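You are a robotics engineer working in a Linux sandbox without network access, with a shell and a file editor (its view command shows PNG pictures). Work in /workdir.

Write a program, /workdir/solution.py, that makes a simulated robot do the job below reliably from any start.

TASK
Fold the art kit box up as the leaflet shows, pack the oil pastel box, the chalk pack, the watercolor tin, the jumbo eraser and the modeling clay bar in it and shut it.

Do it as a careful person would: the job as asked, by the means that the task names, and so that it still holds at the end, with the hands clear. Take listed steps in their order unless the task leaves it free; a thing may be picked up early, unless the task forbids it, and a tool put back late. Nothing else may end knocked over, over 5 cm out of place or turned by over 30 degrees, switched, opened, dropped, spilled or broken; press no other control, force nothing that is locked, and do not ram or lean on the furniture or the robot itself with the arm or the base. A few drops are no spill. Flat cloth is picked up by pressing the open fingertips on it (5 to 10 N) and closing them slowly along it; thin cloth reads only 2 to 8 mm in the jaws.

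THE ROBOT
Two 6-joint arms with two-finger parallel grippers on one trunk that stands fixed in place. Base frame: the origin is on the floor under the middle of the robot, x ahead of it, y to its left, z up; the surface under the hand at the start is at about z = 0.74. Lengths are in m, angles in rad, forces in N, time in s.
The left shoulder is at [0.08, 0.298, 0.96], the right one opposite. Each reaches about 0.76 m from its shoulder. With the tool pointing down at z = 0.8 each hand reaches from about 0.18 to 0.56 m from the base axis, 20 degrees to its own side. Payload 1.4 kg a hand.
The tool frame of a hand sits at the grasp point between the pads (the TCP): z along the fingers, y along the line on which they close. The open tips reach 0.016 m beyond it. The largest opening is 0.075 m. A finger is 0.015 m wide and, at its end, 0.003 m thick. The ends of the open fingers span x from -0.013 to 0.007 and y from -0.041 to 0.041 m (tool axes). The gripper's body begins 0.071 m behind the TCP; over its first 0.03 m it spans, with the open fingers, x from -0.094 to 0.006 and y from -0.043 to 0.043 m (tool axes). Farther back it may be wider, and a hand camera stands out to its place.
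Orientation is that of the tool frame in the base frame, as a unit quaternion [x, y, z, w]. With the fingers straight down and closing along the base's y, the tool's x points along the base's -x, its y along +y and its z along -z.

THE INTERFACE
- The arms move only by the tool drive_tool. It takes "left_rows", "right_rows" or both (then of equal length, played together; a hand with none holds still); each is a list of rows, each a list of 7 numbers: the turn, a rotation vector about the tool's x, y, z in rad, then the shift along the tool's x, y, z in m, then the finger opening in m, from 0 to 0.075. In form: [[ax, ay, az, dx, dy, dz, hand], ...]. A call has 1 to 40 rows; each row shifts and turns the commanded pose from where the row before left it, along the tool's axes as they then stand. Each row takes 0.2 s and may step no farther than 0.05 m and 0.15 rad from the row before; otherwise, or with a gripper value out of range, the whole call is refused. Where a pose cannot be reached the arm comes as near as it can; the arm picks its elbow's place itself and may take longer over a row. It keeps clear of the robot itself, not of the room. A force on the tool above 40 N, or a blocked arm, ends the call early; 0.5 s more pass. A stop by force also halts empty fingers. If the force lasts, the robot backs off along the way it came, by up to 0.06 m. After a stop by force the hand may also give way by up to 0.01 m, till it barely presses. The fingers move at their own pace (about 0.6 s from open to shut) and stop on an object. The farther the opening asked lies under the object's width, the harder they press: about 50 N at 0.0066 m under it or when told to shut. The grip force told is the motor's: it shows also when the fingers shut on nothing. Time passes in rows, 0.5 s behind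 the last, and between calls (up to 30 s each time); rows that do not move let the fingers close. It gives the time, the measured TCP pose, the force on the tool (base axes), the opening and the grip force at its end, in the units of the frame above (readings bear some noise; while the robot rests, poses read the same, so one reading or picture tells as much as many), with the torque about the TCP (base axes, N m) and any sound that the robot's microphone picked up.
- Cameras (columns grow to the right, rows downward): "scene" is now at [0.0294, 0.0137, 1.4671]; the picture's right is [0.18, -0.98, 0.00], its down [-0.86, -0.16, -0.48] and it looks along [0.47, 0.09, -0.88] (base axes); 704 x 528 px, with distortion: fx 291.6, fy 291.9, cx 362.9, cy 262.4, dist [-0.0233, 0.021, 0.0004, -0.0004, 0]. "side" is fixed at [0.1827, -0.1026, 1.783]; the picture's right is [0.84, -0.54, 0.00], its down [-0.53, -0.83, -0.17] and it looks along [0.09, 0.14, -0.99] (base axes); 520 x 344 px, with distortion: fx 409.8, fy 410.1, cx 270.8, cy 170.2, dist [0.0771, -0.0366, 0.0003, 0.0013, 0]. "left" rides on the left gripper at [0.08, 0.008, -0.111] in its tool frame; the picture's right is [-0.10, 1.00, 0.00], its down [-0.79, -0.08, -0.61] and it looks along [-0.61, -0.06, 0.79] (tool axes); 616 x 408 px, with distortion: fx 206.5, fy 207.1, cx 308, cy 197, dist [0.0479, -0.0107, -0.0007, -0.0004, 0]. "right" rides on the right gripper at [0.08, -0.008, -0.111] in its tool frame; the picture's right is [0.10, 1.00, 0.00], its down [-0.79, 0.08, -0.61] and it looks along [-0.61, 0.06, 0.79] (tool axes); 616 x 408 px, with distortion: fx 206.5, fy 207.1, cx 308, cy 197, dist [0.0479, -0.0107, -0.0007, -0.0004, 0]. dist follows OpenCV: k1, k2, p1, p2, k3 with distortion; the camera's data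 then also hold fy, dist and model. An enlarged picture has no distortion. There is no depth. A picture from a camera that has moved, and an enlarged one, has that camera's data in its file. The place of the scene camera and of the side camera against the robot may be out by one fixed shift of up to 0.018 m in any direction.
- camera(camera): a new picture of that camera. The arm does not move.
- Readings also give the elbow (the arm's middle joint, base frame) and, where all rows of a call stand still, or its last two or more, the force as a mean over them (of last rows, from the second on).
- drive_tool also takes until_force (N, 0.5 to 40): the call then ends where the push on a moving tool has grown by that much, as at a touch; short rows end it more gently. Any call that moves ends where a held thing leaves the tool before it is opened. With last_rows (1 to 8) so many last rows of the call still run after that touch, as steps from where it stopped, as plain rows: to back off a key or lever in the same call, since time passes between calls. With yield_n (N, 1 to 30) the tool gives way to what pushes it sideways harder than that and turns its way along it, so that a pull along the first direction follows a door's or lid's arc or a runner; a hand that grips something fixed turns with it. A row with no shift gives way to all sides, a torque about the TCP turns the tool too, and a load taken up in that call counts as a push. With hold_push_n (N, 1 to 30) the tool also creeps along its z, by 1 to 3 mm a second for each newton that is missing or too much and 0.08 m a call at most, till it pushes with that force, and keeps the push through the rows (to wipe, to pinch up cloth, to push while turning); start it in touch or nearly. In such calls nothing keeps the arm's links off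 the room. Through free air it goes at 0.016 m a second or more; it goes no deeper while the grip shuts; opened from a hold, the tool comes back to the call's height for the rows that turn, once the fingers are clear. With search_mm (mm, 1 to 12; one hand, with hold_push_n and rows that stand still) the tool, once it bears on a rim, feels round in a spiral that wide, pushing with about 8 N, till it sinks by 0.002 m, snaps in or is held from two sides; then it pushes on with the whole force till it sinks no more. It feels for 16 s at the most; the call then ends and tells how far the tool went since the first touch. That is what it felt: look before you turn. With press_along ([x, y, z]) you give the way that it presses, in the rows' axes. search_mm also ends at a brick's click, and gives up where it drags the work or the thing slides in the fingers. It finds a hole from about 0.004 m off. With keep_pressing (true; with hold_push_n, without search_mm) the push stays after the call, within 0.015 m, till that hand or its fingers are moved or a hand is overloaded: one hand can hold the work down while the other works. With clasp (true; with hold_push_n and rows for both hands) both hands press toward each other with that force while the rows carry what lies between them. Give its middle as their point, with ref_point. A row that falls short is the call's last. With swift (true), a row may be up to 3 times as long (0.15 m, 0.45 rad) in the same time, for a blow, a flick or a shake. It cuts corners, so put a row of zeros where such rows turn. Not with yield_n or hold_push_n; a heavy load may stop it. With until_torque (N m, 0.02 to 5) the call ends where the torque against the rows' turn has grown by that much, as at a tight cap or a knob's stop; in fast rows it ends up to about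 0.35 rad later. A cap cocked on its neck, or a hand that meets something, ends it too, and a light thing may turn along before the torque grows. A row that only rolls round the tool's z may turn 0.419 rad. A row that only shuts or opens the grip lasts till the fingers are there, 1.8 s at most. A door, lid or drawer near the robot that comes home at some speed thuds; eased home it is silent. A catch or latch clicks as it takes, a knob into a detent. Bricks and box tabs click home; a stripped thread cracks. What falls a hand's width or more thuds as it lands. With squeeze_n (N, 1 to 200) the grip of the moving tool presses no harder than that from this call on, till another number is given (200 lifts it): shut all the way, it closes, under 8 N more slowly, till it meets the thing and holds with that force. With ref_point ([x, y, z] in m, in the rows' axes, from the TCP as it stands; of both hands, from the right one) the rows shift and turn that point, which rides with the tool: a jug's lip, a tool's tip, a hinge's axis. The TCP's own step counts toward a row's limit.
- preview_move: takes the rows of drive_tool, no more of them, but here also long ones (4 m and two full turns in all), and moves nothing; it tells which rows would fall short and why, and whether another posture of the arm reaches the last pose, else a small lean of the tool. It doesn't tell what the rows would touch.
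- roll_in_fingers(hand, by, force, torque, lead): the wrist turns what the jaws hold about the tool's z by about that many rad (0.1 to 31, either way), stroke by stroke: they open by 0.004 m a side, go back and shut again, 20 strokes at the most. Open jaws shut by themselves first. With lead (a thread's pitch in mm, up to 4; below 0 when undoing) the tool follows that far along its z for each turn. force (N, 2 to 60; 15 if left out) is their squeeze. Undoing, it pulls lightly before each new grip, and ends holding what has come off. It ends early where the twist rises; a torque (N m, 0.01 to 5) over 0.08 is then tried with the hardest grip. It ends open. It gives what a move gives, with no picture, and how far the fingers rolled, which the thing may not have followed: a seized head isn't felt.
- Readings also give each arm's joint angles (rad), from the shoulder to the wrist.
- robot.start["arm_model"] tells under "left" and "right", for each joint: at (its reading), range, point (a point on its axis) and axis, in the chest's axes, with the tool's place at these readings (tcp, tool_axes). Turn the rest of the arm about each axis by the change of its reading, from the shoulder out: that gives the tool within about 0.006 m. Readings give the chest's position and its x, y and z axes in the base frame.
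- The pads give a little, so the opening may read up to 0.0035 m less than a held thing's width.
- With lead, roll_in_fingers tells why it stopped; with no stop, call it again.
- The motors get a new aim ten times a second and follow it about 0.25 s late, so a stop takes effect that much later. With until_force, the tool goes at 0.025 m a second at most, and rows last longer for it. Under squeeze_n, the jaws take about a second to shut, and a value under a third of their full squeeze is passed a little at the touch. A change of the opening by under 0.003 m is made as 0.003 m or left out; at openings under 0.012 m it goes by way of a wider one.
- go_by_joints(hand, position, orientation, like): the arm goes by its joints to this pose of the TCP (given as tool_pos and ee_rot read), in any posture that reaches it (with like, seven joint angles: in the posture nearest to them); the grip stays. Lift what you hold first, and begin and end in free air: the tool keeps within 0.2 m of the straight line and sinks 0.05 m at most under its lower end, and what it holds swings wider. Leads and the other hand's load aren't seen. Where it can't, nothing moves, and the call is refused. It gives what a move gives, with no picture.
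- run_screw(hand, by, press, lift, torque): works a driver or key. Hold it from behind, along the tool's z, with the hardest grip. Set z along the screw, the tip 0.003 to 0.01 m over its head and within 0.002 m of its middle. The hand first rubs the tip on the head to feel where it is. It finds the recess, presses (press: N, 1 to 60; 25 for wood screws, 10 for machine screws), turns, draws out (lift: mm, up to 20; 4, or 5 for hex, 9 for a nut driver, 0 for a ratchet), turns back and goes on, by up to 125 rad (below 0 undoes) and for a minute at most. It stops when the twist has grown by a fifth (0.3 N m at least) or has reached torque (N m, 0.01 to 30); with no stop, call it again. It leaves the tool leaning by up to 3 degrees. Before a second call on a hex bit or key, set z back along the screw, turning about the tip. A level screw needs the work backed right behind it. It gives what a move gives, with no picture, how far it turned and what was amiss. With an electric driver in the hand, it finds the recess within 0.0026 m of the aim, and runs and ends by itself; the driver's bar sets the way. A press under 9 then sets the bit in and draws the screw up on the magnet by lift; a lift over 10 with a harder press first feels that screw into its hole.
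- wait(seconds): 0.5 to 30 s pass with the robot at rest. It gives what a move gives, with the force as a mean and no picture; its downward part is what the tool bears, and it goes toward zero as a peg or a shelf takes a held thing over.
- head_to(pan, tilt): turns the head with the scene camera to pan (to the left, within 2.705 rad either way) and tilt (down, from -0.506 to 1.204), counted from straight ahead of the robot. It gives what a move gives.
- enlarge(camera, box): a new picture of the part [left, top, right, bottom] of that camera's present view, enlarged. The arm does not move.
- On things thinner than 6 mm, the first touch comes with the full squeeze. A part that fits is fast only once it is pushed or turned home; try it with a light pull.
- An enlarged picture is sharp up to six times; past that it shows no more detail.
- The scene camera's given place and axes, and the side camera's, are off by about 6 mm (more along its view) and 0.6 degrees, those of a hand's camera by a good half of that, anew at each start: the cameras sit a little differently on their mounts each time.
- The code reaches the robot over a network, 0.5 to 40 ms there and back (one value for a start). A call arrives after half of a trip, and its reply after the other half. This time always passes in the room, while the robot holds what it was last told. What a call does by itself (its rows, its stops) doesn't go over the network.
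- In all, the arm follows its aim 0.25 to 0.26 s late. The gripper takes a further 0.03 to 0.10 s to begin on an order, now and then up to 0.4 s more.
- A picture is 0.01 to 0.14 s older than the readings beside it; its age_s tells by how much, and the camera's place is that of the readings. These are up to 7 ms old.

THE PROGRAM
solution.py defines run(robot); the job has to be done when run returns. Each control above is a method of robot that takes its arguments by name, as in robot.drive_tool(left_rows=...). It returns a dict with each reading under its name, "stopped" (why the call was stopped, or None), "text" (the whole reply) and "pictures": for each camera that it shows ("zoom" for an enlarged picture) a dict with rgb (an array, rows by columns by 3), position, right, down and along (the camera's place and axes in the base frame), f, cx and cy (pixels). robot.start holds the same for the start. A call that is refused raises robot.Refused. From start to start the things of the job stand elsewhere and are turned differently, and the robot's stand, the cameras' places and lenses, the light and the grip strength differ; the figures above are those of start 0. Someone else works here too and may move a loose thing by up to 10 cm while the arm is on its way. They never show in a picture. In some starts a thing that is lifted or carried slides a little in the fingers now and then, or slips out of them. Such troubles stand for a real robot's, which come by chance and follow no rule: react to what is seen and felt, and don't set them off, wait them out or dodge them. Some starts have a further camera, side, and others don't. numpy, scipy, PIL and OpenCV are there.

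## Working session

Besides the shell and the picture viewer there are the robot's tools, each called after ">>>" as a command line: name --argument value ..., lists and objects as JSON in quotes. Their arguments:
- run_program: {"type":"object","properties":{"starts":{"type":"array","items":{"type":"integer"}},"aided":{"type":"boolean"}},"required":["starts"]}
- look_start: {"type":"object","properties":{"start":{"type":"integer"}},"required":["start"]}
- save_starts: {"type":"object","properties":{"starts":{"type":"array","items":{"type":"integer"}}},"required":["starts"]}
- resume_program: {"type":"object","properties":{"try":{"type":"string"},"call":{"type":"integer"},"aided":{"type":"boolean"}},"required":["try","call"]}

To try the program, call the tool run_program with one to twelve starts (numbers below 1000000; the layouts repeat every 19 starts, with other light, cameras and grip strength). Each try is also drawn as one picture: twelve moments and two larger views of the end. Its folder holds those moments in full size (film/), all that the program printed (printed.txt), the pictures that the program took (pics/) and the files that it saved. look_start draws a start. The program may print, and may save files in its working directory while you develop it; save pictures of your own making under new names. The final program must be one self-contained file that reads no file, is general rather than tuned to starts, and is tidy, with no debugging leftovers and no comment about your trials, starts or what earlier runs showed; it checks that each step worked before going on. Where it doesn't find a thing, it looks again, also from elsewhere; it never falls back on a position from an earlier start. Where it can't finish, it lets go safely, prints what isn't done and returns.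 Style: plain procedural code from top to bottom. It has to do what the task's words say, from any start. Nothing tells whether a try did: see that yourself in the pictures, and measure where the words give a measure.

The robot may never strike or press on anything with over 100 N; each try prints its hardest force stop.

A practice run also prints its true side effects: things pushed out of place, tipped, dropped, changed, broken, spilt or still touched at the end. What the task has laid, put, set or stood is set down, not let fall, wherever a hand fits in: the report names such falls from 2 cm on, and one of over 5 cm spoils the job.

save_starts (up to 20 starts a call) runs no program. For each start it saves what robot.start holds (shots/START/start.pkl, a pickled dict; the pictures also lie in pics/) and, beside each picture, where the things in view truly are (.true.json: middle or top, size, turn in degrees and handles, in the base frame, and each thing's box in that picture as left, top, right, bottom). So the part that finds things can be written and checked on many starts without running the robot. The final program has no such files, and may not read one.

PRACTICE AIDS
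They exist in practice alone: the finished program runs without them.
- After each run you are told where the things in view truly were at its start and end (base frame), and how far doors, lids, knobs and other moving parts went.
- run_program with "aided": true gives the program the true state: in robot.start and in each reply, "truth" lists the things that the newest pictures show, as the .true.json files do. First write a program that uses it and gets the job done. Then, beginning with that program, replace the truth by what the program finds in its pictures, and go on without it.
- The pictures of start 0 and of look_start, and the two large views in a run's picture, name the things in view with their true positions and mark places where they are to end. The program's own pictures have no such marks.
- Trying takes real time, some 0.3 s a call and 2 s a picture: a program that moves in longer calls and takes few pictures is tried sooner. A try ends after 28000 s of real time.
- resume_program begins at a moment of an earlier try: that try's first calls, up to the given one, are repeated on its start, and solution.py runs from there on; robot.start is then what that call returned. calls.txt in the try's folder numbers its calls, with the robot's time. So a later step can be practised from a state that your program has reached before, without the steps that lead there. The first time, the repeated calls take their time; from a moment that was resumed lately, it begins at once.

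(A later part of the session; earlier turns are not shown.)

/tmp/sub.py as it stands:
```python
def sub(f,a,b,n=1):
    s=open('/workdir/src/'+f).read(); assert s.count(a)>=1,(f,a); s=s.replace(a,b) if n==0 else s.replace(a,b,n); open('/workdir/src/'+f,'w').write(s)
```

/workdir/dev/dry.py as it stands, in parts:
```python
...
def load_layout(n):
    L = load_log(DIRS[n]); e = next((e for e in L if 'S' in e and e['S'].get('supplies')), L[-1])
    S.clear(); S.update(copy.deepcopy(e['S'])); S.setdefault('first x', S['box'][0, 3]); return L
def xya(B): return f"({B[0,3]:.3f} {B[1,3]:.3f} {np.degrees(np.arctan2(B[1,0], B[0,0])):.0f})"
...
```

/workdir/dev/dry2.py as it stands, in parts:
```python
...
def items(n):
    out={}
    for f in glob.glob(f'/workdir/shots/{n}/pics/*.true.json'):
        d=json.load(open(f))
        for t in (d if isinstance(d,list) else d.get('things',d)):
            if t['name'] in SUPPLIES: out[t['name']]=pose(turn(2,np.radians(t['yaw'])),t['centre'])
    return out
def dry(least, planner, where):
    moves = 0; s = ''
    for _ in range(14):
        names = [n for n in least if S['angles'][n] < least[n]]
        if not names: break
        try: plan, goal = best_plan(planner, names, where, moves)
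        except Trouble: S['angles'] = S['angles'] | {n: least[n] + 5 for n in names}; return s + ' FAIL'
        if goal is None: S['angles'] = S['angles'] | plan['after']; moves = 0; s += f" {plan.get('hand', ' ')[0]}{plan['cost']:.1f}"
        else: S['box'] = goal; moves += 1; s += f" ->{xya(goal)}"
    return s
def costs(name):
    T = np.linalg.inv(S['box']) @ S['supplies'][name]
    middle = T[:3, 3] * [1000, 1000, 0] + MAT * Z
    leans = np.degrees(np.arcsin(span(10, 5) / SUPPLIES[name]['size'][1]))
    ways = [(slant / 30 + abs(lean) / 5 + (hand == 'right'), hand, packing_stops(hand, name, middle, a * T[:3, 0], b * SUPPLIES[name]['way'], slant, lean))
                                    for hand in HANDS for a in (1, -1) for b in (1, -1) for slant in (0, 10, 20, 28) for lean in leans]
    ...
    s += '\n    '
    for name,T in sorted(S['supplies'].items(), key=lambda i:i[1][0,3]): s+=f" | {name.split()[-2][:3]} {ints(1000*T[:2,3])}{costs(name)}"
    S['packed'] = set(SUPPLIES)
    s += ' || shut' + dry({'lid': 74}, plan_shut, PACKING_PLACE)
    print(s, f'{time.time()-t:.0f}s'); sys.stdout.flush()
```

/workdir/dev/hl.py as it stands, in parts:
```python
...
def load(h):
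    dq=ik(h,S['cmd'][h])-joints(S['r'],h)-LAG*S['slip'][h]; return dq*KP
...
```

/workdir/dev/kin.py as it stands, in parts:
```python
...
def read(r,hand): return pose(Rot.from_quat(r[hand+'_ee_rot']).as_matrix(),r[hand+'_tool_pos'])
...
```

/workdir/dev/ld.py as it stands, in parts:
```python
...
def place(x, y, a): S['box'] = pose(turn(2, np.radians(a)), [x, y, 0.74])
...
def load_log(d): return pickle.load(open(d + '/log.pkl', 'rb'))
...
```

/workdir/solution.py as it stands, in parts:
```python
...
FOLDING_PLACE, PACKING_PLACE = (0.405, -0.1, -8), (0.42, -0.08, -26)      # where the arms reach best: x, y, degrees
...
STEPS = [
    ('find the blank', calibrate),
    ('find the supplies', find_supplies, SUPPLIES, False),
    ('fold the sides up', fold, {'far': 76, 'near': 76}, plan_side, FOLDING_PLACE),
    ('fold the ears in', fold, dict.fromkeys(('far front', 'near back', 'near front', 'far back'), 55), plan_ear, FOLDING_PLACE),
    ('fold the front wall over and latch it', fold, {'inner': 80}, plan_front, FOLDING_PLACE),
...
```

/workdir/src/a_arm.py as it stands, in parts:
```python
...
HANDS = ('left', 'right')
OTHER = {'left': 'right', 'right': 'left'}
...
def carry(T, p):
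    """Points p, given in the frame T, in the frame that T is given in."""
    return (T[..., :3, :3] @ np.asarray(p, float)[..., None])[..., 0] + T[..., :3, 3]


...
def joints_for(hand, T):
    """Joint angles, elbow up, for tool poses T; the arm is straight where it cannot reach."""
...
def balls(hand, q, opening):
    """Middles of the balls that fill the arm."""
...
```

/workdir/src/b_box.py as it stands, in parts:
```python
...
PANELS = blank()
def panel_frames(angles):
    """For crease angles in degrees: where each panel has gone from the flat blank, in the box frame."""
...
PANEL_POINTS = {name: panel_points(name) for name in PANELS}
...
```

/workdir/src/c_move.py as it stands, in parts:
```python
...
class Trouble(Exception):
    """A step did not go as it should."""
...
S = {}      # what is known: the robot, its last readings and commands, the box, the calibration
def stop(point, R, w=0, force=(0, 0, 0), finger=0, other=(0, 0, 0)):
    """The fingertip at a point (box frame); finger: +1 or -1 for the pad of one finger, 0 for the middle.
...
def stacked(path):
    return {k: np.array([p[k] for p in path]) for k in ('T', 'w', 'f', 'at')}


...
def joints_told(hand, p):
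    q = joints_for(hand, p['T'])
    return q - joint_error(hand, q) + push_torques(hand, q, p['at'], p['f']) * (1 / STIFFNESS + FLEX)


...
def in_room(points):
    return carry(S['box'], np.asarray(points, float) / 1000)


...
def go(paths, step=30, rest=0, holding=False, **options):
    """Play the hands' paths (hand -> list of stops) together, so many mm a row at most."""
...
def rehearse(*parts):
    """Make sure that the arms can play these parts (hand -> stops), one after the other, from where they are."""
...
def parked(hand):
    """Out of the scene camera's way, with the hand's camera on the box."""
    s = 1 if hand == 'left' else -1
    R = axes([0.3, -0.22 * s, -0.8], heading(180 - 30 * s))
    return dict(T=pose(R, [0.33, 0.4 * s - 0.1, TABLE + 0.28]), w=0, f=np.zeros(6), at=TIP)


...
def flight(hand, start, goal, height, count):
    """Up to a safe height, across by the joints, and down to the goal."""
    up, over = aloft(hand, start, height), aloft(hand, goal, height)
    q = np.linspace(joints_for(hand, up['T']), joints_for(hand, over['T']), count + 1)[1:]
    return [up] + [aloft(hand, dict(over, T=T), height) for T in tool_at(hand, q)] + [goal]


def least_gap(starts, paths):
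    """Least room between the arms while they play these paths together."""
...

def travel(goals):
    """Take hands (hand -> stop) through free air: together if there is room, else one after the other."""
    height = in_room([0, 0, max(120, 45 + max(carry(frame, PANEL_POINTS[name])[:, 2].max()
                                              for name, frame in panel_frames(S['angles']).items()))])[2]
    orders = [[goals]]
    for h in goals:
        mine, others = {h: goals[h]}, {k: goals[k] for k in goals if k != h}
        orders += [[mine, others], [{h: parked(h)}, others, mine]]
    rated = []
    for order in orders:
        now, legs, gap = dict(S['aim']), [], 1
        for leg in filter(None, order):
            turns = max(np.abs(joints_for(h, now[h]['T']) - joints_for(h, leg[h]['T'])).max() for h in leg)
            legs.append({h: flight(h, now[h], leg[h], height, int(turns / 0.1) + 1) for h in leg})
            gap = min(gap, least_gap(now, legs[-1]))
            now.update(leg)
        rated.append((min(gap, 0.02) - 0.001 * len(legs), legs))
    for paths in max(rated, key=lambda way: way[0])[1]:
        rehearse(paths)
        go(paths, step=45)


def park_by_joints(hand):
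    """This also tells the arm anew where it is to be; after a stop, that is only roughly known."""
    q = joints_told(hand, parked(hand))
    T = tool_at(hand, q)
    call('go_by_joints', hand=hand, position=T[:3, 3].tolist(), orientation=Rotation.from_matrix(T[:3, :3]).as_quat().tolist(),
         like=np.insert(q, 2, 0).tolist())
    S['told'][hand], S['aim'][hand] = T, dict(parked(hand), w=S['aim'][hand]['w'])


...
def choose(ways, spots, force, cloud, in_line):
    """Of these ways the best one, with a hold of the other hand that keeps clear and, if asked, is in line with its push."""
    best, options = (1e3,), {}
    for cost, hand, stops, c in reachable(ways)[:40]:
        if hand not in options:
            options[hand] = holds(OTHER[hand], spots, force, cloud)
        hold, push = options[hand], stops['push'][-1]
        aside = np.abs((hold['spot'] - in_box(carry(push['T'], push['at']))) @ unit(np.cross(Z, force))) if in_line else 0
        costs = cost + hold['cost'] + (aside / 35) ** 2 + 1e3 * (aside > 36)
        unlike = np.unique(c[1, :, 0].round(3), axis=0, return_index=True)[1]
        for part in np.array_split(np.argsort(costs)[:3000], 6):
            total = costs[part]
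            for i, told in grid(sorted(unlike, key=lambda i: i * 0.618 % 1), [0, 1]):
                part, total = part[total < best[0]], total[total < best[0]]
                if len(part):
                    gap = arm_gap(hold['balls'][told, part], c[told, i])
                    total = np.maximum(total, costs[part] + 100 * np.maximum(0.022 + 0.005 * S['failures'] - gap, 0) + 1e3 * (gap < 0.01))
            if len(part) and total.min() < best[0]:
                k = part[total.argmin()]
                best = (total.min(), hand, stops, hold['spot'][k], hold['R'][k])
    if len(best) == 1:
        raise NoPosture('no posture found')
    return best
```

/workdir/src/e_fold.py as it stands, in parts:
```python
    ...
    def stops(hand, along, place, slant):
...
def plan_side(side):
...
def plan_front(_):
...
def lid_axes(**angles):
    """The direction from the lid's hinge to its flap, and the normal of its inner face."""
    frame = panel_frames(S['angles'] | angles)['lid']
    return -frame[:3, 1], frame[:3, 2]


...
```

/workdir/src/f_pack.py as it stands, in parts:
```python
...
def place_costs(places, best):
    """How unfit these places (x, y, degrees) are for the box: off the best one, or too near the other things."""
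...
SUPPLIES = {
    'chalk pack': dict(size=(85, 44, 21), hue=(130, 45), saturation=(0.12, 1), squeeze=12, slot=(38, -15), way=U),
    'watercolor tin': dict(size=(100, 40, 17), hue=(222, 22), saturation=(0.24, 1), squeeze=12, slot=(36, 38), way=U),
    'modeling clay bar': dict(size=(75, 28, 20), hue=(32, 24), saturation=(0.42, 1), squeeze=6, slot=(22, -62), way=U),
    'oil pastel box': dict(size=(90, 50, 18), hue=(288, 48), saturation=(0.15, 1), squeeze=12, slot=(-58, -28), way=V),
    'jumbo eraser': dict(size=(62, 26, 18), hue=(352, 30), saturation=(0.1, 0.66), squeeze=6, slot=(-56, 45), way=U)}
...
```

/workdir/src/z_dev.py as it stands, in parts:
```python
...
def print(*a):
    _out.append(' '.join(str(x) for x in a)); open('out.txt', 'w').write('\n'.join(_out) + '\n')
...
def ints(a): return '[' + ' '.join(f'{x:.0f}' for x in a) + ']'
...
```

```bash
cd /workdir; cat > /tmp/ed2.py <<'EOF'
exec(open('/tmp/sub.py').read())
s=open('/workdir/src/c_move.py').read()
a=s.index('def travel(goals):'); b=s.index('def park_by_joints')
s=s[:a]+'''def flight_height(least):
    top = max(carry(frame, PANEL_POINTS[name])[:, 2].max() for name, frame in panel_frames(S['angles']).items())
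    return in_room([0, 0, max(least, top + 45)])[2]


def route(starts, goals):
    """The room between the arms and the legs of their best way to the goals: together or in turn, high or low."""
    orders = [[goals]]
    for h in goals:
        mine, others = {h: goals[h]}, {k: goals[k] for k in goals if k != h}
        orders += [[mine, others], [{h: parked(h)}, others, mine]]
    rated = []
    for least, cost in ((120, 0), (70, 0.005)):
        height = flight_height(least)
        for order in orders:
            now, legs, gap = dict(starts), [], 1
            for leg in filter(None, order):
                turns = max(np.abs(joints_for(h, now[h]['T']) - joints_for(h, leg[h]['T'])).max() for h in leg)
                legs.append({h: flight(h, now[h], leg[h], height, int(turns / 0.1) + 1) for h in leg})
                gap = min(gap, least_gap(now, legs[-1]))
                now.update(leg)
            rated.append((min(gap, 0.02) - 0.001 * len(legs) - cost, gap, legs))
        if max(way[1] for way in rated) > 0.015:
            break
    return max(rated, key=lambda way: way[0])[1:]


def travel(goals):
    """Take hands (hand -> stop) through free air."""
    gap, legs = route(S['aim'], goals)
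    if gap < -0.002:
        raise Trouble('the arms would meet')
    for paths in legs:
        rehearse(paths)
        go(paths, step=45)


'''+s[b:]
open('/workdir/src/c_move.py','w').write(s)
EOF
python3 /tmp/ed2.py; cat > /tmp/t_tr.py <<'EOF'
exec(open('/workdir/dev/ld.py').read())
def gaps(p):
    h=p['hand']; goals={h:p['stops']['near'][0],OTHER[h]:stop(p['spot']+12*Z,p['R'])}; P={k:parked(k) for k in HANDS}
    g,legs=route(P,goals); g2,l2=route({h:p['stops']['leave'][-1],OTHER[h]:goals[OTHER[h]]},P)
    return f"{g*1000:.0f}/{len(legs)} back {g2*1000:.0f}/{len(l2)}"
for d,idx in (('107_start56',(79,85,102)),('107_start41',(55,66,83,94,118))):
    L=load_log('runs/'+d)
    for i in idx:
        S.update(copy.deepcopy(L[i]['S'])); t=time.time()
        try: p=plan_side('far')
        except Trouble as e: print(d,i,e); continue
        print(d,i,S['failures'],round(p['cost'],2),p['hand'],p['spot'],p['R'][:,2].round(2),gaps(p),f'{time.time()-t:.1f}s')
EOF
python3 /tmp/t_tr.py
```

```text
107_start56 79 0 2.54 right [-45. -20.   3.] [ 0.07 -0.12 -0.99] 9/2 back 12/2 1.0s
107_start56 85 1 3.27 right [-45. -20.   3.] [ 0.07 -0.12 -0.99] 9/2 back 12/2 1.1s
107_start56 102 2 3.49 right [-45.   0.   3.] [ 0.12 -0.07 -0.99] 9/2 back 19/2 1.1s
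107_start41 55 0 2.25 right [-45. -20.   3.] [ 0.56  0.32 -0.77] 16/2 back 26/2 1.0s
107_start41 66 1 2.51 right [-45. -20.   3.] [ 0.41  0.   -0.91] 8/2 back 14/2 0.9s
107_start41 83 2 2.96 right [-45. -20.   3.] [ 0.28  0.   -0.96] 11/2 back 20/2 0.9s
107_start41 94 3 4.05 right [-45. -40.   3.] [ 0.24 -0.14 -0.96] 25/2 back 32/2 0.9s
107_start41 118 4 3.27 right [-45.   0.   3.] [ 0.24 -0.14 -0.96] 34/2 back 41/2 0.7s
```

```bash
cd /workdir; cat > /tmp/t_tr.py <<'EOF'
exec(open('/workdir/dev/ld.py').read())
_fh=flight_height
def gaps(p):
    global flight_height
    h=p['hand']; goals={h:p['stops']['near'][0],OTHER[h]:stop(p['spot']+12*Z,p['R'])}; P={k:parked(k) for k in HANDS}; s=''
    for H in (120,70,50):
        flight_height=lambda least:_fh(H)
        g,legs=route(P,goals); g2,l2=route({h:p['stops']['leave'][-1],OTHER[h]:goals[OTHER[h]]},P)
        s+=f" | {H}: {g*1000:.0f}/{len(legs)}{list(legs[0])[0][0]} back {g2*1000:.0f}/{len(l2)}"
    flight_height=_fh
    return s
if __name__=='__main__':
  for d,idx in (('107_start56',(79,85,102)),('107_start41',(55,66,83,94,118))):
    L=load_log('runs/'+d)
    for i in idx:
        S.update(copy.deepcopy(L[i]['S'])); t=time.time()
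        try: p=plan_side('far')
        except Trouble as e: print(d,i,e); continue
        print(d,i,S['failures'],round(p['cost'],2),p['hand'],p['spot'],p['R'][:,2].round(2),gaps(p),f'{time.time()-t:.1f}s')
EOF
python3 /tmp/t_tr.py; grep -h -A1 "== .* far {'far': 14}" runs/10[3-7]_start*/out.txt | grep "^plan" | cut -c1-120 | sort | uniq -c | sort -rn | head -40; sed -n 30,60p runs/107_start56/out.txt | cut -c1-220
```

```text
107_start56 79 0 2.54 right [-45. -20.   3.] [ 0.07 -0.12 -0.99]  | 120: -6/2l back 12/2 | 70: 9/2l back 15/2 | 50: 9/2l back 15/2 1.4s
107_start56 85 1 3.27 right [-45. -20.   3.] [ 0.07 -0.12 -0.99]  | 120: -6/2l back 12/2 | 70: 9/2l back 15/2 | 50: 9/2l back 15/2 1.5s
107_start56 102 2 3.49 right [-45.   0.   3.] [ 0.12 -0.07 -0.99]  | 120: 9/2l back 11/2 | 70: 3/2l back 19/2 | 50: 3/2l back 19/2 1.6s
107_start41 55 0 2.25 right [-45. -20.   3.] [ 0.56  0.32 -0.77]  | 120: -3/2l back 0/2 | 70: 16/2l back 26/2 | 50: 16/2l back 25/2 1.4s
107_start41 66 1 2.51 right [-45. -20.   3.] [ 0.41  0.   -0.91]  | 120: -8/2l back -5/2 | 70: 8/2l back 14/2 | 50: 8/2l back 14/2 1.4s
107_start41 83 2 2.96 right [-45. -20.   3.] [ 0.28  0.   -0.96]  | 120: 0/2l back 3/2 | 70: 11/2l back 20/2 | 50: 11/2l back 21/2 1.3s
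107_start41 94 3 4.05 right [-45. -40.   3.] [ 0.24 -0.14 -0.96]  | 120: 4/2l back 32/2 | 70: 25/2l back 36/2 | 50: 25/2l back 35/2 1.1s
107_start41 118 4 3.27 right [-45.   0.   3.] [ 0.24 -0.14 -0.96]  | 120: 34/2l back 41/2 | 70: 34/2l back 41/2 | 50: 34/2l back 23/1 1.0s
      1 plan 5.72 right [136 67 16] [[-0.2, -0.94, -0.26], [-0.05, 0.27, -0.96]] [-45.  60.   3.] [[0.17, 0.99, 0.02], [0.14, 0.
      1 plan 5.25 right [136 67 16] [[-0.2, -0.94, -0.26], [-0.05, 0.27, -0.96]] [-45.  60.   3.] [[0.17, 0.99, 0.02], [0.14, 0.
      1 plan 4.89 right [136 -67 16] [[-0.21, 0.97, -0.14], [-0.07, -0.16, -0.98]] [-45. -40.   3.] [[0.47, 0.87, 0.13], [0.28, 
      1 plan 4.69 right [136 37 16] [[0.21, 0.97, 0.14], [-0.07, 0.16, -0.98]] [-10.  60.   3.] [[0.96, 0.0, 0.28], [0.28, 0.0, 
      1 plan 4.58 right [136 -63 16] [[0.21, 0.97, 0.14], [-0.07, 0.16, -0.98]] [-20.  30.   3.] [[-0.93, 0.3, -0.21], [0.14, -0
      1 plan 4.57 right [136 -77 14] [[-0.2, 0.94, -0.26], [-0.05, -0.27, -0.96]] [-20.  30.   3.] [[-0.68, 0.61, -0.4], [0.35, 
      1 plan 4.42 right [136 -23 15] [[-0.2, -0.94, -0.26], [-0.05, 0.27, -0.96]] [-45.   0.   3.] [[0.52, 0.84, -0.13], [0.14, 
      1 plan 4.1 right [136 7 16] [[-0.21, -0.97, -0.14], [-0.07, 0.16, -0.98]] [-45.   0.   3.] [[-0.83, 0.22, -0.51], [0.56, 0
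      1 plan 3.94 right [136 7 16] [[-0.21, -0.97, -0.14], [-0.07, 0.16, -0.98]] [-20.  30.   3.] [[0.73, 0.63, 0.27], [0.24, 0.
      1 plan 3.78 right [136 -63 16] [[0.21, 0.97, 0.14], [-0.07, 0.16, -0.98]] [-20.  30.   3.] [[0.51, 0.82, -0.24], [-0.0, -0
      1 plan 3.72 right [136 -23 16] [[-0.2, -0.94, -0.26], [-0.05, 0.27, -0.96]] [-45.   0.   3.] [[0.5, 0.87, -0.0], [0.12, -0
      1 plan 3.61 right [136 -28 13] [[-0.21, -0.97, -0.14], [-0.07, 0.16, -0.98]] [-20.  30.   3.] [[-0.66, 0.73, -0.17], [0.56
      1 plan 3.44 right [136 -23 16] [[-0.21, -0.97, -0.14], [-0.07, 0.16, -0.98]] [-45. -20.   3.] [[0.2, 0.98, -0.09], [0.24, 
      1 plan 3.4 right [136 23 16] [[-0.21, 0.97, -0.14], [-0.07, -0.16, -0.98]] [-45.  60.   3.] [[-0.15, 0.99, -0.06], [0.41, 
      1 plan 3.33 right [136 -63 14] [[0.21, 0.97, 0.14], [-0.07, 0.16, -0.98]] [-20.  30.   3.] [[0.74, 0.55, -0.38], [-0.2, -0
      1 plan 3.32 right [136 -77 16] [[-0.21, 0.97, -0.14], [-0.07, -0.16, -0.98]] [-20.  30.   3.] [[0.76, 0.65, 0.11], [0.14, 
      1 plan 3.31 right [136 -63 16] [[0.21, 0.97, 0.14], [-0.07, 0.16, -0.98]] [-20.  30.   3.] [[-0.9, -0.35, -0.26], [0.28, 0
      1 plan 3.31 right [136 -23 16] [[-0.2, -0.94, -0.26], [-0.05, 0.27, -0.96]] [-45. -20.   3.] [[0.5, 0.87, -0.0], [0.12, -0
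      1 plan 3.29 right [136 53 16] [[-0.21, 0.97, -0.14], [-0.07, -0.16, -0.98]] [-45.  60.   3.] [[0.77, 0.64, -0.02], [0.07, 
      1 plan 3.23 right [136 -63 15] [[0.21, 0.97, 0.14], [-0.07, 0.16, -0.98]] [-20.  30.   3.] [[-0.19, 0.9, -0.4], [-0.0, -0.
      1 plan 3.19 right [136 -77 14] [[-0.2, 0.94, -0.26], [-0.05, -0.27, -0.96]] [-20.  30.   3.] [[-1.0, 0.0, 0.0], [-0.0, -0.
      1 plan 3.17 right [136 7 15] [[-0.2, -0.94, -0.26], [-0.05, 0.27, -0.96]] [-45.   0.   3.] [[0.72, 0.66, 0.21], [0.28, 0.0
      1 plan 3.15 right [136 -28 15] [[0.21, 0.97, 0.14], [-0.07, 0.16, -0.98]] [-20.  30.   3.] [[0.73, 0.48, -0.49], [-0.26, -
      1 plan 3.11 right [136 -63 16] [[0.21, 0.97, 0.14], [-0.07, 0.16, -0.98]] [-20.  30.   3.] [[-0.74, 0.55, -0.38], [0.2, -0
      1 plan 3.11 right [136 -63 14] [[-0.2, -0.94, -0.26], [-0.05, 0.27, -0.96]] [ 5. 30.  3.] [[-0.78, -0.6, 0.17], [-0.0, -0.
      1 plan 3.09 right [136 -28 14] [[-0.21, -0.97, -0.14], [-0.07, 0.16, -0.98]] [-20.  30.   3.] [[-0.96, 0.21, -0.17], [-0.0
      1 plan 3.07 right [136 37 16] [[-0.21, -0.97, -0.14], [-0.07, 0.16, -0.98]] [-45.  40.   3.] [[0.5, 0.87, -0.0], [0.12, -0
      1 plan 3.01 right [136 -23 16] [[-0.2, -0.94, -0.26], [-0.05, 0.27, -0.96]] [-45. -20.   3.] [[0.72, 0.66, 0.21], [0.28, 0
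      1 plan 2.88 right [136 -63 16] [[0.21, 0.97, 0.14], [-0.07, 0.16, -0.98]] [-20.  30.   3.] [[-0.9, -0.35, -0.26], [0.28, 0
      1 plan 2.85 right [136 -28 16] [[0.21, 0.97, 0.14], [-0.07, 0.16, -0.98]] [-20.  30.   3.] [[-0.72, -0.66, -0.21], [0.28, 
      1 plan 2.84 right [136 -67 14] [[-0.21, 0.97, -0.14], [-0.07, -0.16, -0.98]] [-45. -40.   3.] [[0.5, 0.87, -0.0], [0.24, -
      1 plan 2.81 right [136 -63 14] [[-0.21, -0.97, -0.14], [-0.07, 0.16, -0.98]] [-20.  30.   3.] [[-0.74, -0.55, 0.38], [-0.2
      1 plan 2.78 right [136 -63 14] [[-0.21, -0.97, -0.14], [-0.07, 0.16, -0.98]] [ 5. 30.  3.] [[-0.51, -0.82, 0.24], [-0.0, -
      1 plan 2.77 right [136 37 16] [[-0.21, -0.97, -0.14], [-0.07, 0.16, -0.98]] [-45.  20.   3.] [[0.68, 0.61, 0.4], [0.35, 0.
      1 plan 2.76 right [136 7 13] [[-0.2, -0.94, -0.26], [-0.05, 0.27, -0.96]] [-20.   0.   3.] [[-0.66, 0.73, -0.17], [0.56, 0
      1 plan 2.71 right [136 53 16] [[-0.21, 0.97, -0.14], [-0.07, -0.16, -0.98]] [-45.  60.   3.] [[0.93, 0.35, 0.09], [0.12, -
      1 plan 2.68 right [136 7 16] [[-0.2, -0.94, -0.26], [-0.05, 0.27, -0.96]] [-45.   0.   3.] [[0.72, 0.66, 0.21], [0.28, 0.0
      1 plan 2.55 right [136 -23 16] [[-0.2, -0.94, -0.26], [-0.05, 0.27, -0.96]] [-45. -20.   3.] [[-0.37, 0.9, -0.23], [0.53, 
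      1 plan 2.54 right [136 7 16] [[-0.2, -0.94, -0.26], [-0.05, 0.27, -0.96]] [-45. -20.   3.] [[0.51, 0.86, -0.07], [0.07, -0
      1 plan 2.52 right [136 -28 13] [[-0.21, -0.97, -0.14], [-0.07, 0.16, -0.98]] [-20.  30.   3.] [[-0.96, 0.21, -0.17], [-0.0
88 let_go |l [-47 -18 9] e[11 -6 -58] F[-8 2 14] w8 |r [126 -54 41] e[-0 -0 0] F[-0 0 0] w75 |box [8 3 1] -15 0 
88 let_go |l [-47 -18 9] e[11 -6 -58] F[-8 2 14] w8 |r [126 -54 41] e[-0 -0 0] F[-0 0 0] w75 |box [8 3 1] -15 0 
88 let_go |l [-47 -18 9] e[11 -6 -58] F[-8 2 14] w8 |r [126 -54 41] e[-0 -0 0] F[-0 0 0] w75 |box [8 3 1] -15 0 
rehearsal travel no way for the arms: right hand would fall short: row 2 (row 2: the arm would meet the other arm; short by 0.005 m and 0.0 rad; another posture of the
   ! 89 ['left hand out of reach, approached as far as the arm can: row 1 (row 1: the arm would meet the other arm; short by 0.024 m and 0.0 rad)']
   ! 91 ['right hand out of reach, approached as far as the arm can: row 2 (row 2: joint 4 at its end (1 is at the shoulder); short by 0.013 m and 0.0 rad)']
look 4 @96 m0.75 0.409 -0.118 -16  | err [-0 1] -0.8
== 235.8 far move 0.414 -0.120 -24 6s
98 leave |r [-105 15 77] e[-1 -2 1] F[0 0 -1] w30 |box [14 4 1] -24 0 
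look 5 @102 m0.98 0.415 -0.119 -24  | err [1 -0] 0.1
== 263.1 far {'far': 14} 7s
plan 4.1 right [136 7 16] [[-0.21, -0.97, -0.14], [-0.07, 0.16, -0.98]] [-45.   0.   3.] [[-0.83, 0.22, -0.51], [0.56, 0.32, -0.77]]
107 feel |l [-52 3 9] e[-7 3 4] F[2 0 -20] w0 |r [172 -6 2] e[-0 -6 2] F[0 1 -6] w75 |box [8 5 1] -24 0 
108 push |l [-52 5 8] e[-7 5 4] F[8 -0 -20] w0 |r [166 -3 3] e[2 -3 2] F[-10 0 -2] w75 |box [8 5 1] -24 0 
109 fold |l [-52 5 8] e[-7 5 4] F[8 -0 -20] w0 |r [151 -4 41] e[4 -4 0] F[-12 0 -2] w75 |box [8 5 1] -24 0 far=46
111 off |l [-50 4 10] e[-5 4 -4] F[1 -0 -1] w0 |r [169 -1 25] e[-0 -1 2] F[-0 -0 1] w75 |box [9 4 1] -24 0 far=19
rehearsal travel no way for the arms: right hand would fall short: row 2 (row 2: the arm would meet the other arm; short by 0.038 m and 0.122 rad; another posture of t
   ! 112 ['left hand out of reach, approached as far as the arm can: row 1 (row 1: the arm would meet the other arm; short by 0.025 m and 0.0 rad)']
   ! 114 ["right hand out of reach, approached as far as the arm can: row 3 (row 3: the arm can't take that pose from this posture; short by 0.018 m and 0.0 rad)"]
look 6 @120 m0.74 0.417 -0.119 -24 far=19(19) | err [-0 1] -0.1
== 296.5 far move 0.402 -0.100 -8 1s
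122 leave |l [-131 -20 75] e[-2 1 -2] F[0 -0 0] w30 |box [-11 14 2] -9 0 
look 7 @126 m1.00 0.404 -0.101 -9  | err [1 1] -0.1
== 326.8 far {'far': 86, 'far front': -28, 'far back': -28} 1s
plan 1.56 right [133 -67 22] [[-0.21, 0.97, -0.14], [-0.07, -0.16, -0.98]] [-70.   0.   3.] [[0.17, 0.99, 0.02], [0.14, 0.0, -0.99]]
131 push |l [-72 2 6] e[-2 2 1] F[3 -0 -14] w0 |r [159 -61 8] e[-2 -1 2] F[-5 -0 1] w75 |box [8 1 1] -9 0 far=25
133 fold |l [-73 1 6] e[-3 1 1] F[3 -0 -14] w0 |r [76 -61 18] e[0 -1 -1] F[-4 -0 -16] w35 |box [7 1 1] -9 0 far=159 far_front=-70 far_back=-70
135 off |l [-73 3 9] e[-3 3 -5] F[-0 -0 0] w0 |r [133 -62 47] e[0 -2 1] F[0 0 -1] w40 |box [7 1 1] -9 0 far=91 far_front=-34 far_back=-34
look 8 @140 m0.99 0.403 -0.102 -10 far=91(91) far_front=-35(-34) far_back=-34(-34) | err [1 0] -0.6
== 372.6 far front {'far front': 83} 1s
plan 2.03 left [126 135 65] [[-0.0, 0.82, -0.57], [0.14, -0.57, -0.81]] [  0. -10.   3.] [[-1.0, 0.0, 0.0], [0.0, 0.41, -0.91]]
```

```bash
cd /workdir; python3 - <<'EOF'
s=open('dev/dry2.py').read()
s=s.replace("""        if goal is None: S['angles'] = S['angles'] | plan['after']; moves = 0; s += f" {plan.get('hand', ' ')[0]}{plan['cost']:.1f}\"""",
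"""        if goal is None:
            P={k:parked(k) for k in HANDS}; h=plan.get('hand')
            if h: goals={h:plan['stops']['near'][0],OTHER[h]:stop(plan['spot']+12*Z,plan['R'])}; ends=goals|{h:plan['stops']['leave'][-1]}
            else: goals={k:plan[k]['near'][0] for k in HANDS}; ends={k:plan[k]['leave'][-1] for k in HANDS}
            g=route(P,goals)[0]; S['angles'] = S['angles'] | plan['after']; g2=route(ends,P)[0]; moves = 0
            s += f" {plan.get('hand', ' ')[0]}{plan['cost']:.1f}" + (f"[{g*1000:.0f},{g2*1000:.0f}]" if min(g,g2)<0.014 else '')
            if 'wing' in names[0] and list(plan['after'].values())[0]>90:
                up,_=lid_axes(); R=S['box'][:3,:3].T@plan['stops']['fold'][-1]['T'][:3,:3]; s+=f"<{list(plan['after'])[0][0]}{np.degrees(np.arccos(-R[:,2]@up)):.0f}{'+' if R[:,0]@PANELS[list(plan['after'])[0]][2]>0 else '-'}>\"""")
s=s.replace("""    s += '\\n    '
    for name,T in sorted""","""    for name,T in [] and sorted""")
open('dev/dry2.py','w').write(s)
EOF
(python3 dev/dry2.py 0 1 2 3 4 5 6 7 8 > /tmp/d1.txt 2>&1 &); time python3 dev/dry2.py 9 10 11 12 13 14 15 16 17 18 > /tmp/d2.txt 2>&1; cat /tmp/d1.txt /tmp/d2.txt
```

```text
Still running in the background as job /tmp/bash_jobs.1000/360073471c19 (pid 20799).
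```

```bash
cat /tmp/d1.txt /tmp/d2.txt; ps aux --sort=-%cpu | head -5 | cut -c1-150
```

```text
0 (0.416 -0.031 -36): | r1.6 r1.2 ->(0.405 -0.100 -16) l2.4 l1.7 | r2.3 l0.8 r1.2 ->(0.405 -0.100 -8) l2.1 | l0.9 l1.0 l0.7 l1.7 | r1.1 r2.0 | ->(0.418 -0.080 -28) r1.3 | r1.4 r1.7<f0-> r1.4 r2.7<n15-> | r0.7 || shut  1.3 45s
1 (0.348 -0.219 17): | r4.7[13,21] r1.7 ->(0.405 -0.200 -8) l3.4 l1.5 | r1.4 l0.7 r1.4 l2.9 | l0.9 ->(0.380 -0.180 -12) l1.7 ->(0.405 -0.120 -8) l1.1 l2.1 | r1.1 r2.6 | ->(0.418 -0.080 -24) r1.1 | r1.1 r1.5<f0-> r1.2 ->(0.418 -0.100 -32) r2.4<n8-> | r0.6 || shut ->(0.418 -0.080 -24)  1.3 50s
2 (0.443 -0.143 -28): | r2.0 r1.4 ->(0.403 -0.160 0) l2.7 l1.3 | l1.7 r1.2 l0.7 r1.2 | l0.7 l1.3 ->(0.403 -0.100 -8) l0.7 l1.6 | r1.0 r1.8 | ->(0.415 -0.080 -24) r1.1 | r1.1 r1.5<f0-> r1.2 ->(0.415 -0.080 -32) r2.0<n0-> | r0.6 || shut ->(0.415 -0.080 -24)  1.3 47s
3 (0.457 -0.101 -13): | ->(0.405 -0.100 -13) r1.6 r1.2 l4.9 l1.8 | l2.3 r1.3 l0.7 r0.9 | l0.9 l1.0 l1.2 l1.6 | r0.9 r1.7 | r1.7 | ->(0.417 -0.080 -28) r0.9 r1.3<f0-> r0.9 r2.3<n15-> | r0.4 || shut  1.3 49s
4 (0.313 -0.240 4): | ->(0.393 -0.160 4) r2.3 r1.4[11,42] l3.7 l1.4 | l1.1 r1.1 l0.7 r1.3 | l0.7 l1.3 ->(0.405 -0.100 -8) l0.7 l1.6 | r1.0 r1.8 | ->(0.418 -0.080 -24) r1.1 | r1.1 r1.5<f0-> r1.2 ->(0.393 -0.080 -32) r1.5<n0-> | r1.2 || shut ->(0.418 -0.080 -28)  1.3 54s
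5 (0.381 -0.119 14): | ->(0.405 -0.140 14) l2.8 l1.4 ->(0.380 -0.160 -16) r1.8 r1.1 | l0.7 r1.2 ->(0.418 -0.140 4) l1.1 r1.2 | l0.8 l1.4 ->(0.405 -0.100 -8) l0.7 l1.6 | r1.0 r1.8 | ->(0.418 -0.080 -24) r1.2 | r1.2 r1.6<f0-> r1.2 ->(0.418 -0.080 -32) r2.2<n0-> | r0.6 || shut ->(0.418 -0.080 -24)  1.3 65s
6 (0.348 -0.230 -3): | r3.4 r1.4 ->(0.405 -0.180 0) l2.6 ->(0.380 -0.160 -4) r3.1 | l2.3 r1.8 l0.7 r1.2 | l0.7 l1.2 l0.9 ->(0.405 -0.100 -8) l1.5 | r1.1 r2.0 | ->(0.393 -0.100 -24) r1.5 | r1.2 r1.6<f0-> r1.6 ->(0.380 -0.080 -32) r1.5<n0-> | r1.3 || shut ->(0.393 -0.100 -24)  0.7 65s
7 (0.370 -0.046 2): | r2.1[13,17] r1.3 ->(0.405 -0.100 -8) l2.7 l1.5 | l2.4 r1.0 l0.7 r1.1 | l0.8 l1.0 l0.7 l1.7 | r1.0 r1.8 | ->(0.418 -0.080 -28) r1.1 | r1.1 r1.5<f0-> r1.1 r2.6<n15-> | r0.6 || shut  1.3 37s
8 (0.414 -0.117 -10): | l2.5 l1.3 ->(0.393 -0.100 -16) r1.9[11,20] r1.1 | l2.3 l0.8 r1.0 ->(0.405 -0.100 -8) r1.1 | l0.8 l1.0 l0.8 l1.7 | r1.1 r2.0 | ->(0.418 -0.080 -24) r1.2 | r1.2 r1.6<f0-> r1.2 ->(0.418 -0.080 -32) r2.2<n0-> | r0.6 || shut ->(0.418 -0.080 -24)  1.3 48s
9 (0.395 -0.119 -7): | r1.9[13,19] r1.3[6,35] r4.1 l2.0 | l1.8 r1.4 l0.7 r1.1 | l0.8 l1.0 l0.8 l1.7 | r1.1 r2.5 | ->(0.418 -0.080 -24) r1.1 | r1.1 r1.5<f0-> r1.2 ->(0.418 -0.080 -32) r2.1<n0-> | r0.6 || shut ->(0.418 -0.080 -24)  1.3 48s
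10 (0.346 -0.220 -24): | r2.1 r1.1 ->(0.418 -0.220 0) l3.2 ->(0.405 -0.240 8) l2.3 | r1.4 l1.0 r1.8 l2.7 | l1.4 FAIL | ->(0.405 -0.180 -4) r1.3 ->(0.380 -0.180 -8) r4.4 | r3.8 | ->(0.380 -0.200 -32) r2.5 r2.4<f0-> FAIL | r2.4 || shut ->(0.393 -0.180 -8)  0.7 131s
11 (0.384 -0.215 -11): | r3.4 r1.3 ->(0.405 -0.180 0) l2.9 l1.4 | l1.9 r1.3 l0.7 r1.5 | l0.7 l1.9 ->(0.405 -0.120 -8) l1.0 l2.0 | r1.1 r2.6 | ->(0.418 -0.080 -28) r1.1 | r1.1 r1.5<f0-> r1.1 r2.6<n15-> | r0.6 || shut  1.3 41s
12 (0.455 -0.238 1): | ->(0.403 -0.160 1) r2.1 r1.4[10,41] l3.0 l1.4 | l1.8 r1.1 l0.7 r1.2 | l0.8 l1.4 l1.5 ->(0.403 -0.100 -8) l1.7 | r0.9 r1.7 | ->(0.415 -0.080 -24) r1.0 | r1.0 r1.4<f0-> r1.1 ->(0.415 -0.080 -32) r2.1<n8-> | r0.5 || shut ->(0.415 -0.080 -24)  1.3 41s
13 (0.461 -0.142 -21): | l3.5 l1.4 ->(0.396 -0.120 -16) r1.5[6,23] r1.0[-8,51] | l0.7 r1.0 r2.5 l2.8 | l0.8 l1.0 l1.0 l1.6 | r1.0 ->(0.409 -0.100 -8) r1.7 | ->(0.421 -0.080 -28) r1.1 | r1.1 r1.5<f0-> r1.1 r2.5<n15-> | r0.5 || shut  1.3 41s
14 (0.412 -0.055 -9): | ->(0.405 -0.100 -9) r2.3[11,18] r1.4 l3.7 l1.6 | l2.0 r1.1 l0.7 r1.2 | l0.8 l1.0 l0.7 l1.5 | r1.1 r2.1 | ->(0.418 -0.080 -24) r1.3 | r1.3 r1.7<f0-> r1.3 ->(0.418 -0.080 -32) r2.3<n8-> | r0.7 || shut ->(0.418 -0.080 -24)  1.3 42s
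15 (0.491 -0.238 -13): | ->(0.414 -0.200 -13) l2.8 l1.3 r5.6[-5,8] r1.7[-1,45] | r1.8 l0.7 r1.4 ->(0.401 -0.200 4) l1.9 | l0.8 FAIL | r1.5 ->(0.401 -0.140 0) r3.5 | ->(0.426 -0.160 -28) r2.9 | r2.9 r3.0 r3.3<f0-> FAIL | r1.6 || shut  1.9 94s
16 (0.355 -0.016 -31): | r1.2 r1.0 ->(0.405 -0.100 -8) l2.9 l1.6 | l2.1 r1.1 l0.8 r1.2 | l0.8 l1.0 l0.8 l1.7 | r1.1 r2.4 | ->(0.418 -0.080 -24) r1.3 | r1.4 r1.8<f0-> r1.5 ->(0.418 -0.080 -32) r2.3<n8-> | r0.7 || shut ->(0.418 -0.080 -24)  1.3 54s
17 (0.384 -0.220 -5): | r5.5 r1.6 ->(0.405 -0.180 -12) l2.4 l1.4 | r1.8 l0.7 r1.4 l2.8 | l0.7 l1.7 l1.5 ->(0.405 -0.100 -4) l1.6 | r1.1 r2.6 | ->(0.418 -0.080 -28) r1.2 | r1.3 r1.7<f0-> r1.3 r2.7<n15-> | r0.7 || shut  1.3 47s
18 (0.478 -0.096 -27): | l3.2 l1.0 ->(0.401 -0.100 -8) r2.6[8,19] r1.6 | l1.9 r1.1 l0.7 r1.1 | l0.8 l1.0 l0.7 l1.5 | r1.0 r1.8 | ->(0.426 -0.080 -24) r1.2 | r1.3 r1.7<f0-> r1.3 ->(0.401 -0.080 -28) r2.1<n8-> | r0.5 || shut  1.6 44s
USER       PID %CPU %MEM    VSZ   RSS TTY      STAT START   TIME COMMAND
root     15729  0.6  0.0      0     0 ?        I    08:32   1:39 [kdamond.0]
root         1  0.2  0.3  69440 16072 ?        S<Ll Dec26   3:39 /process_api --firecracker-init --addr 0.0.0.0:2024 --max-ws-buffer-size 32768 --bloc
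root     19352  0.0  0.0      0     0 ?        I    12:27   0:00 [kworker/0:2-virtio_vsock]
```

```bash
cd /workdir; cat > /tmp/ed3.py <<'EOF'
exec(open('/tmp/sub.py').read())
sub('c_move.py', '''        hold, push = options[hand], stops['push'][-1]
''', '''        hold, push = options[hand], stops['push'][-1]
        arrival = stacked(flight(hand, parked(hand), stops['near'][0], flight_height(70), 8)[-5:-1])
        c = np.concatenate([c, [balls(hand, joints_told(hand, arrival), arrival['w'])] * 2], 1)
''')
EOF
python3 /tmp/ed3.py; cat > /tmp/t_side.py <<'EOF'
import sys; a=sys.argv[1:]; sys.argv=sys.argv[:1]; __name__='x'
exec(open('/workdir/dev/dry2.py').read())
for n in map(int,a):
    t=time.time(); load_layout(n); S['supplies']=items(n); S['mat']=dict(S['supplies']); s=f'{n} {xya(S["box"])}:'
    for _, action, *b in STEPS[2:3]: s += ' |' + dry(*b)
    print(s, f'{time.time()-t:.0f}s'); sys.stdout.flush()
EOF
python3 /tmp/t_side.py 13 15 9 > /tmp/o1.txt & cat > /tmp/t_f.py <<'EOF'
import sys; __name__='x'
exec(open('/workdir/dev/dry2.py').read())
load_layout(10); S['supplies']=items(10); S['mat']=dict(S['supplies']); print({n:ints(1000*T[:2,3]) for n,T in S['mat'].items()})
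S['angles']=S['angles']|{'far':90,'near':90,'far front':83,'near front':83,'far back':83,'near back':83}
for fr in (dict(front=10,top=4,inner=3),dict(front=3,top=25,inner=3)):
    S['angles']=S['angles']|fr
    for xya_ in ((0.405,-0.24,8),(0.38,-0.18,0),(0.38,-0.2,0),(0.38,-0.2,-8),(0.36,-0.22,-8)):
        place(*xya_); t=time.time()
        try: c=plan_front('')['cost']
        except Trouble: c=99
        print(fr,xya_,round(c,1),place_costs(np.array([xya_]),FOLDING_PLACE)[1].round(1),round(time.time()-t,1))
EOF
python3 /tmp/t_f.py; wait; cat /tmp/o1.txt
```

```text
{'oil pastel box': '[243 96]', 'chalk pack': '[321 84]', 'watercolor tin': '[394 97]', 'jumbo eraser': '[458 86]', 'modeling clay bar': '[516 98]'}
{'front': 10, 'top': 4, 'inner': 3} (0.405, -0.24, 8) 99 [3.8] 0.4
{'front': 10, 'top': 4, 'inner': 3} (0.38, -0.18, 0) 1.5 [22.5] 1.1
{'front': 10, 'top': 4, 'inner': 3} (0.38, -0.2, 0) 2.2 [6.2] 1.0
{'front': 10, 'top': 4, 'inner': 3} (0.38, -0.2, -8) 2.0 [22.5] 1.0
{'front': 10, 'top': 4, 'inner': 3} (0.36, -0.22, -8) 99 [4.5] 0.2
{'front': 3, 'top': 25, 'inner': 3} (0.405, -0.24, 8) 99 [3.8] 0.4
{'front': 3, 'top': 25, 'inner': 3} (0.38, -0.18, 0) 1.5 [20.1] 1.0
{'front': 3, 'top': 25, 'inner': 3} (0.38, -0.2, 0) 2.2 [2.8] 1.2
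{'front': 3, 'top': 25, 'inner': 3} (0.38, -0.2, -8) 2.0 [3.6] 1.1
{'front': 3, 'top': 25, 'inner': 3} (0.36, -0.22, -8) 99 [3.5] 0.2
13 (0.461 -0.142 -21): | l3.5 l1.4 ->(0.396 -0.120 -16) r1.7 r1.0 10s
15 (0.491 -0.238 -13): | ->(0.414 -0.200 -13) l2.8 l1.3 ->(0.401 -0.200 -32) r3.7 r1.2 34s
9 (0.395 -0.119 -7): | r1.9[13,19] r1.3[6,35] r4.1 l2.0 21s
```

```bash
cd /workdir; for d in runs/107_start53 runs/10[3-6]_start{29,34,25,44}; do [ -f $d/out.txt ] && { echo $d; grep -A1 "^== .* \(near\|far\) wing\|^look.*wing" $d/out.txt | grep "^==\|^look\|^plan" | cut -c1-130 | tail -14; }; done 2>/dev/null | head -70
```

```text
runs/107_start53
== 981.6 near wing move 0.414 -0.100 -32 2s
look 33 @371 m0.93 0.417 -0.099 -31 near_wing=77(70) | err [1 0] -0.1
== 1003.7 near wing {'near wing': 99} 1s
plan 1.79 right [-173 -170 200] [[0.48, -0.87, -0.11], [0.13, 0.19, -0.97]] [-50. -50.   3.] [[-0.93, -0.35, -0.09], [0.12, -0.07,
look 34 @381 m0.98 0.422 -0.077 -13 back=30(30) near_wing=45(44) | err [1 1] -0.3
== 1033.8 near wing move 0.427 -0.100 -24 1s
== 1052.9 near wing {'near wing': 70} 0s
plan 1.7 right [-142 -203 186] [[0.61, -0.79, 0.06], [0.35, 0.2, -0.91]] [-50. -50.   3.] [[-0.76, -0.65, -0.05], [0.12, -0.07, -0
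look 36 @397 m0.94 0.431 -0.096 -23 near_wing=72(70) | err [-0 1] 0.0
== 1102.4 near wing move 0.464 -0.080 -20 2s
== 1124.1 near wing {'near wing': 99} 2s
plan 4.09 right [-178 -194 178] [[-0.41, 0.91, -0.05], [0.29, 0.08, -0.95]] [-50.  10.   3.] [[-0.94, -0.35, -0.02], [0.07, -0.12,
look 40 @421 m0.98 0.466 -0.075 -16 near_wing=103(98) | err [0 1] 0.2
== 1156.6 flap move 0.414 -0.100 -24 2s
runs/104_start29
runs/104_start34
runs/104_start25
```

```bash
cd /workdir; cat > dev/mk_sup.py <<'EOF'
# collect the views in which supplies were sought, with the truth
exec(open('/workdir/dev/ld.py').read())
cases=[]
for d in sorted(glob.glob('/workdir/runs/10[3-9]_start*')):
    try: L=load_log(d); W=pickle.load(open(d+'/views.pkl','rb')); out=open(d+'/out.txt').read()
    except Exception: continue
    T={}; hist=[]
    for e in L:
        T=T|{t['name']:t for t in e['r'].get('truth') or [] if t['name'] in SUPPLIES}; hist.append(T)
    ends=sorted({int(l.split()[1]) for l in out.split('\n') if l.startswith('found ')})
    used=set()
    for k,v in enumerate(W):
        i=v['log']; s=L[i-1].get('S')
        if not s or len(hist[i])<5: continue
        kind=None
        if v['camera']=='scene':
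            nxt=W[k+1] if k+1<len(W) else None
            if (i in ends or s.get('stage') in (1,9) and not (nxt and nxt['log']==i+1 and nxt['camera']=='left')) and L[i]['kw']['box'][0]<300: kind='scene'
        elif s.get('stage')==9 and L[i-1]['name']!='enlarge': kind='hand'
        if kind: cases.append(dict(run=d.split('/')[-1],log=i,kind=kind,view=v,truth=hist[i],S={n:s.get(n) for n in ('supplies','packed','box','gauge','leaflet','angles','aim','stage')}))
pickle.dump(cases,open('/tmp/sup.pkl','wb')); print(len(cases),sum(c['kind']=='scene' for c in cases))
EOF
time python3 dev/mk_sup.py; grep -h "not where" -B2 runs/107_start*/out.txt | cut -c1-170 | head -40
```

```text
570 362
way chalk pack [428 295] err [4 0] -1 left 0.9
way chalk pack [422 293] err [-2 -2] -1 left 0.9
trouble: 351 the chalk pack is not where it was
--
== 944.7 pack watercolor tin
way watercolor tin [360 268] err [5 -1] -1 left 1.4
trouble: 360 the watercolor tin is not where it was
--
== 1016.0 pack modeling clay bar
way modeling clay bar [256 251] err [4 3] -2 left 2.3
trouble: 411 the modeling clay bar is not where it was
--
== 1027.2 pack oil pastel box
way oil pastel box [508 298] err [5 -1] -2 left 0.5
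trouble: 420 the oil pastel box is not where it was
--
== 1254.8 pack oil pastel box
way oil pastel box [514 107] err [1 -1] 0 left 0.1
trouble: 448 the oil pastel box is not where it was
--
== 1213.8 pack chalk pack
way chalk pack [418 280] err [2 -0] -1 left 0.9
trouble: 450 the chalk pack is not where it was
--
== 1236.4 pack watercolor tin
way watercolor tin [471 329] err [1 -2] 0 left 0.8
trouble: 463 the watercolor tin is not where it was
--
== 1248.4 pack modeling clay bar
way modeling clay bar [550 427] err [-21 28] -9 left 1.7
trouble: 472 the modeling clay bar is not where it was
--
== 916.8 pack oil pastel box
way oil pastel box [536 195] err [1 -3] 0 left 0.0
trouble: 337 the oil pastel box is not where it was
--
== 1076.8 pack watercolor tin
way watercolor tin [390 144] err [4 -1] 0 left 0.7
trouble: 398 the watercolor tin is not where it was
--
real	0m10.916s
user	0m6.170s
sys	0m2.429s
```

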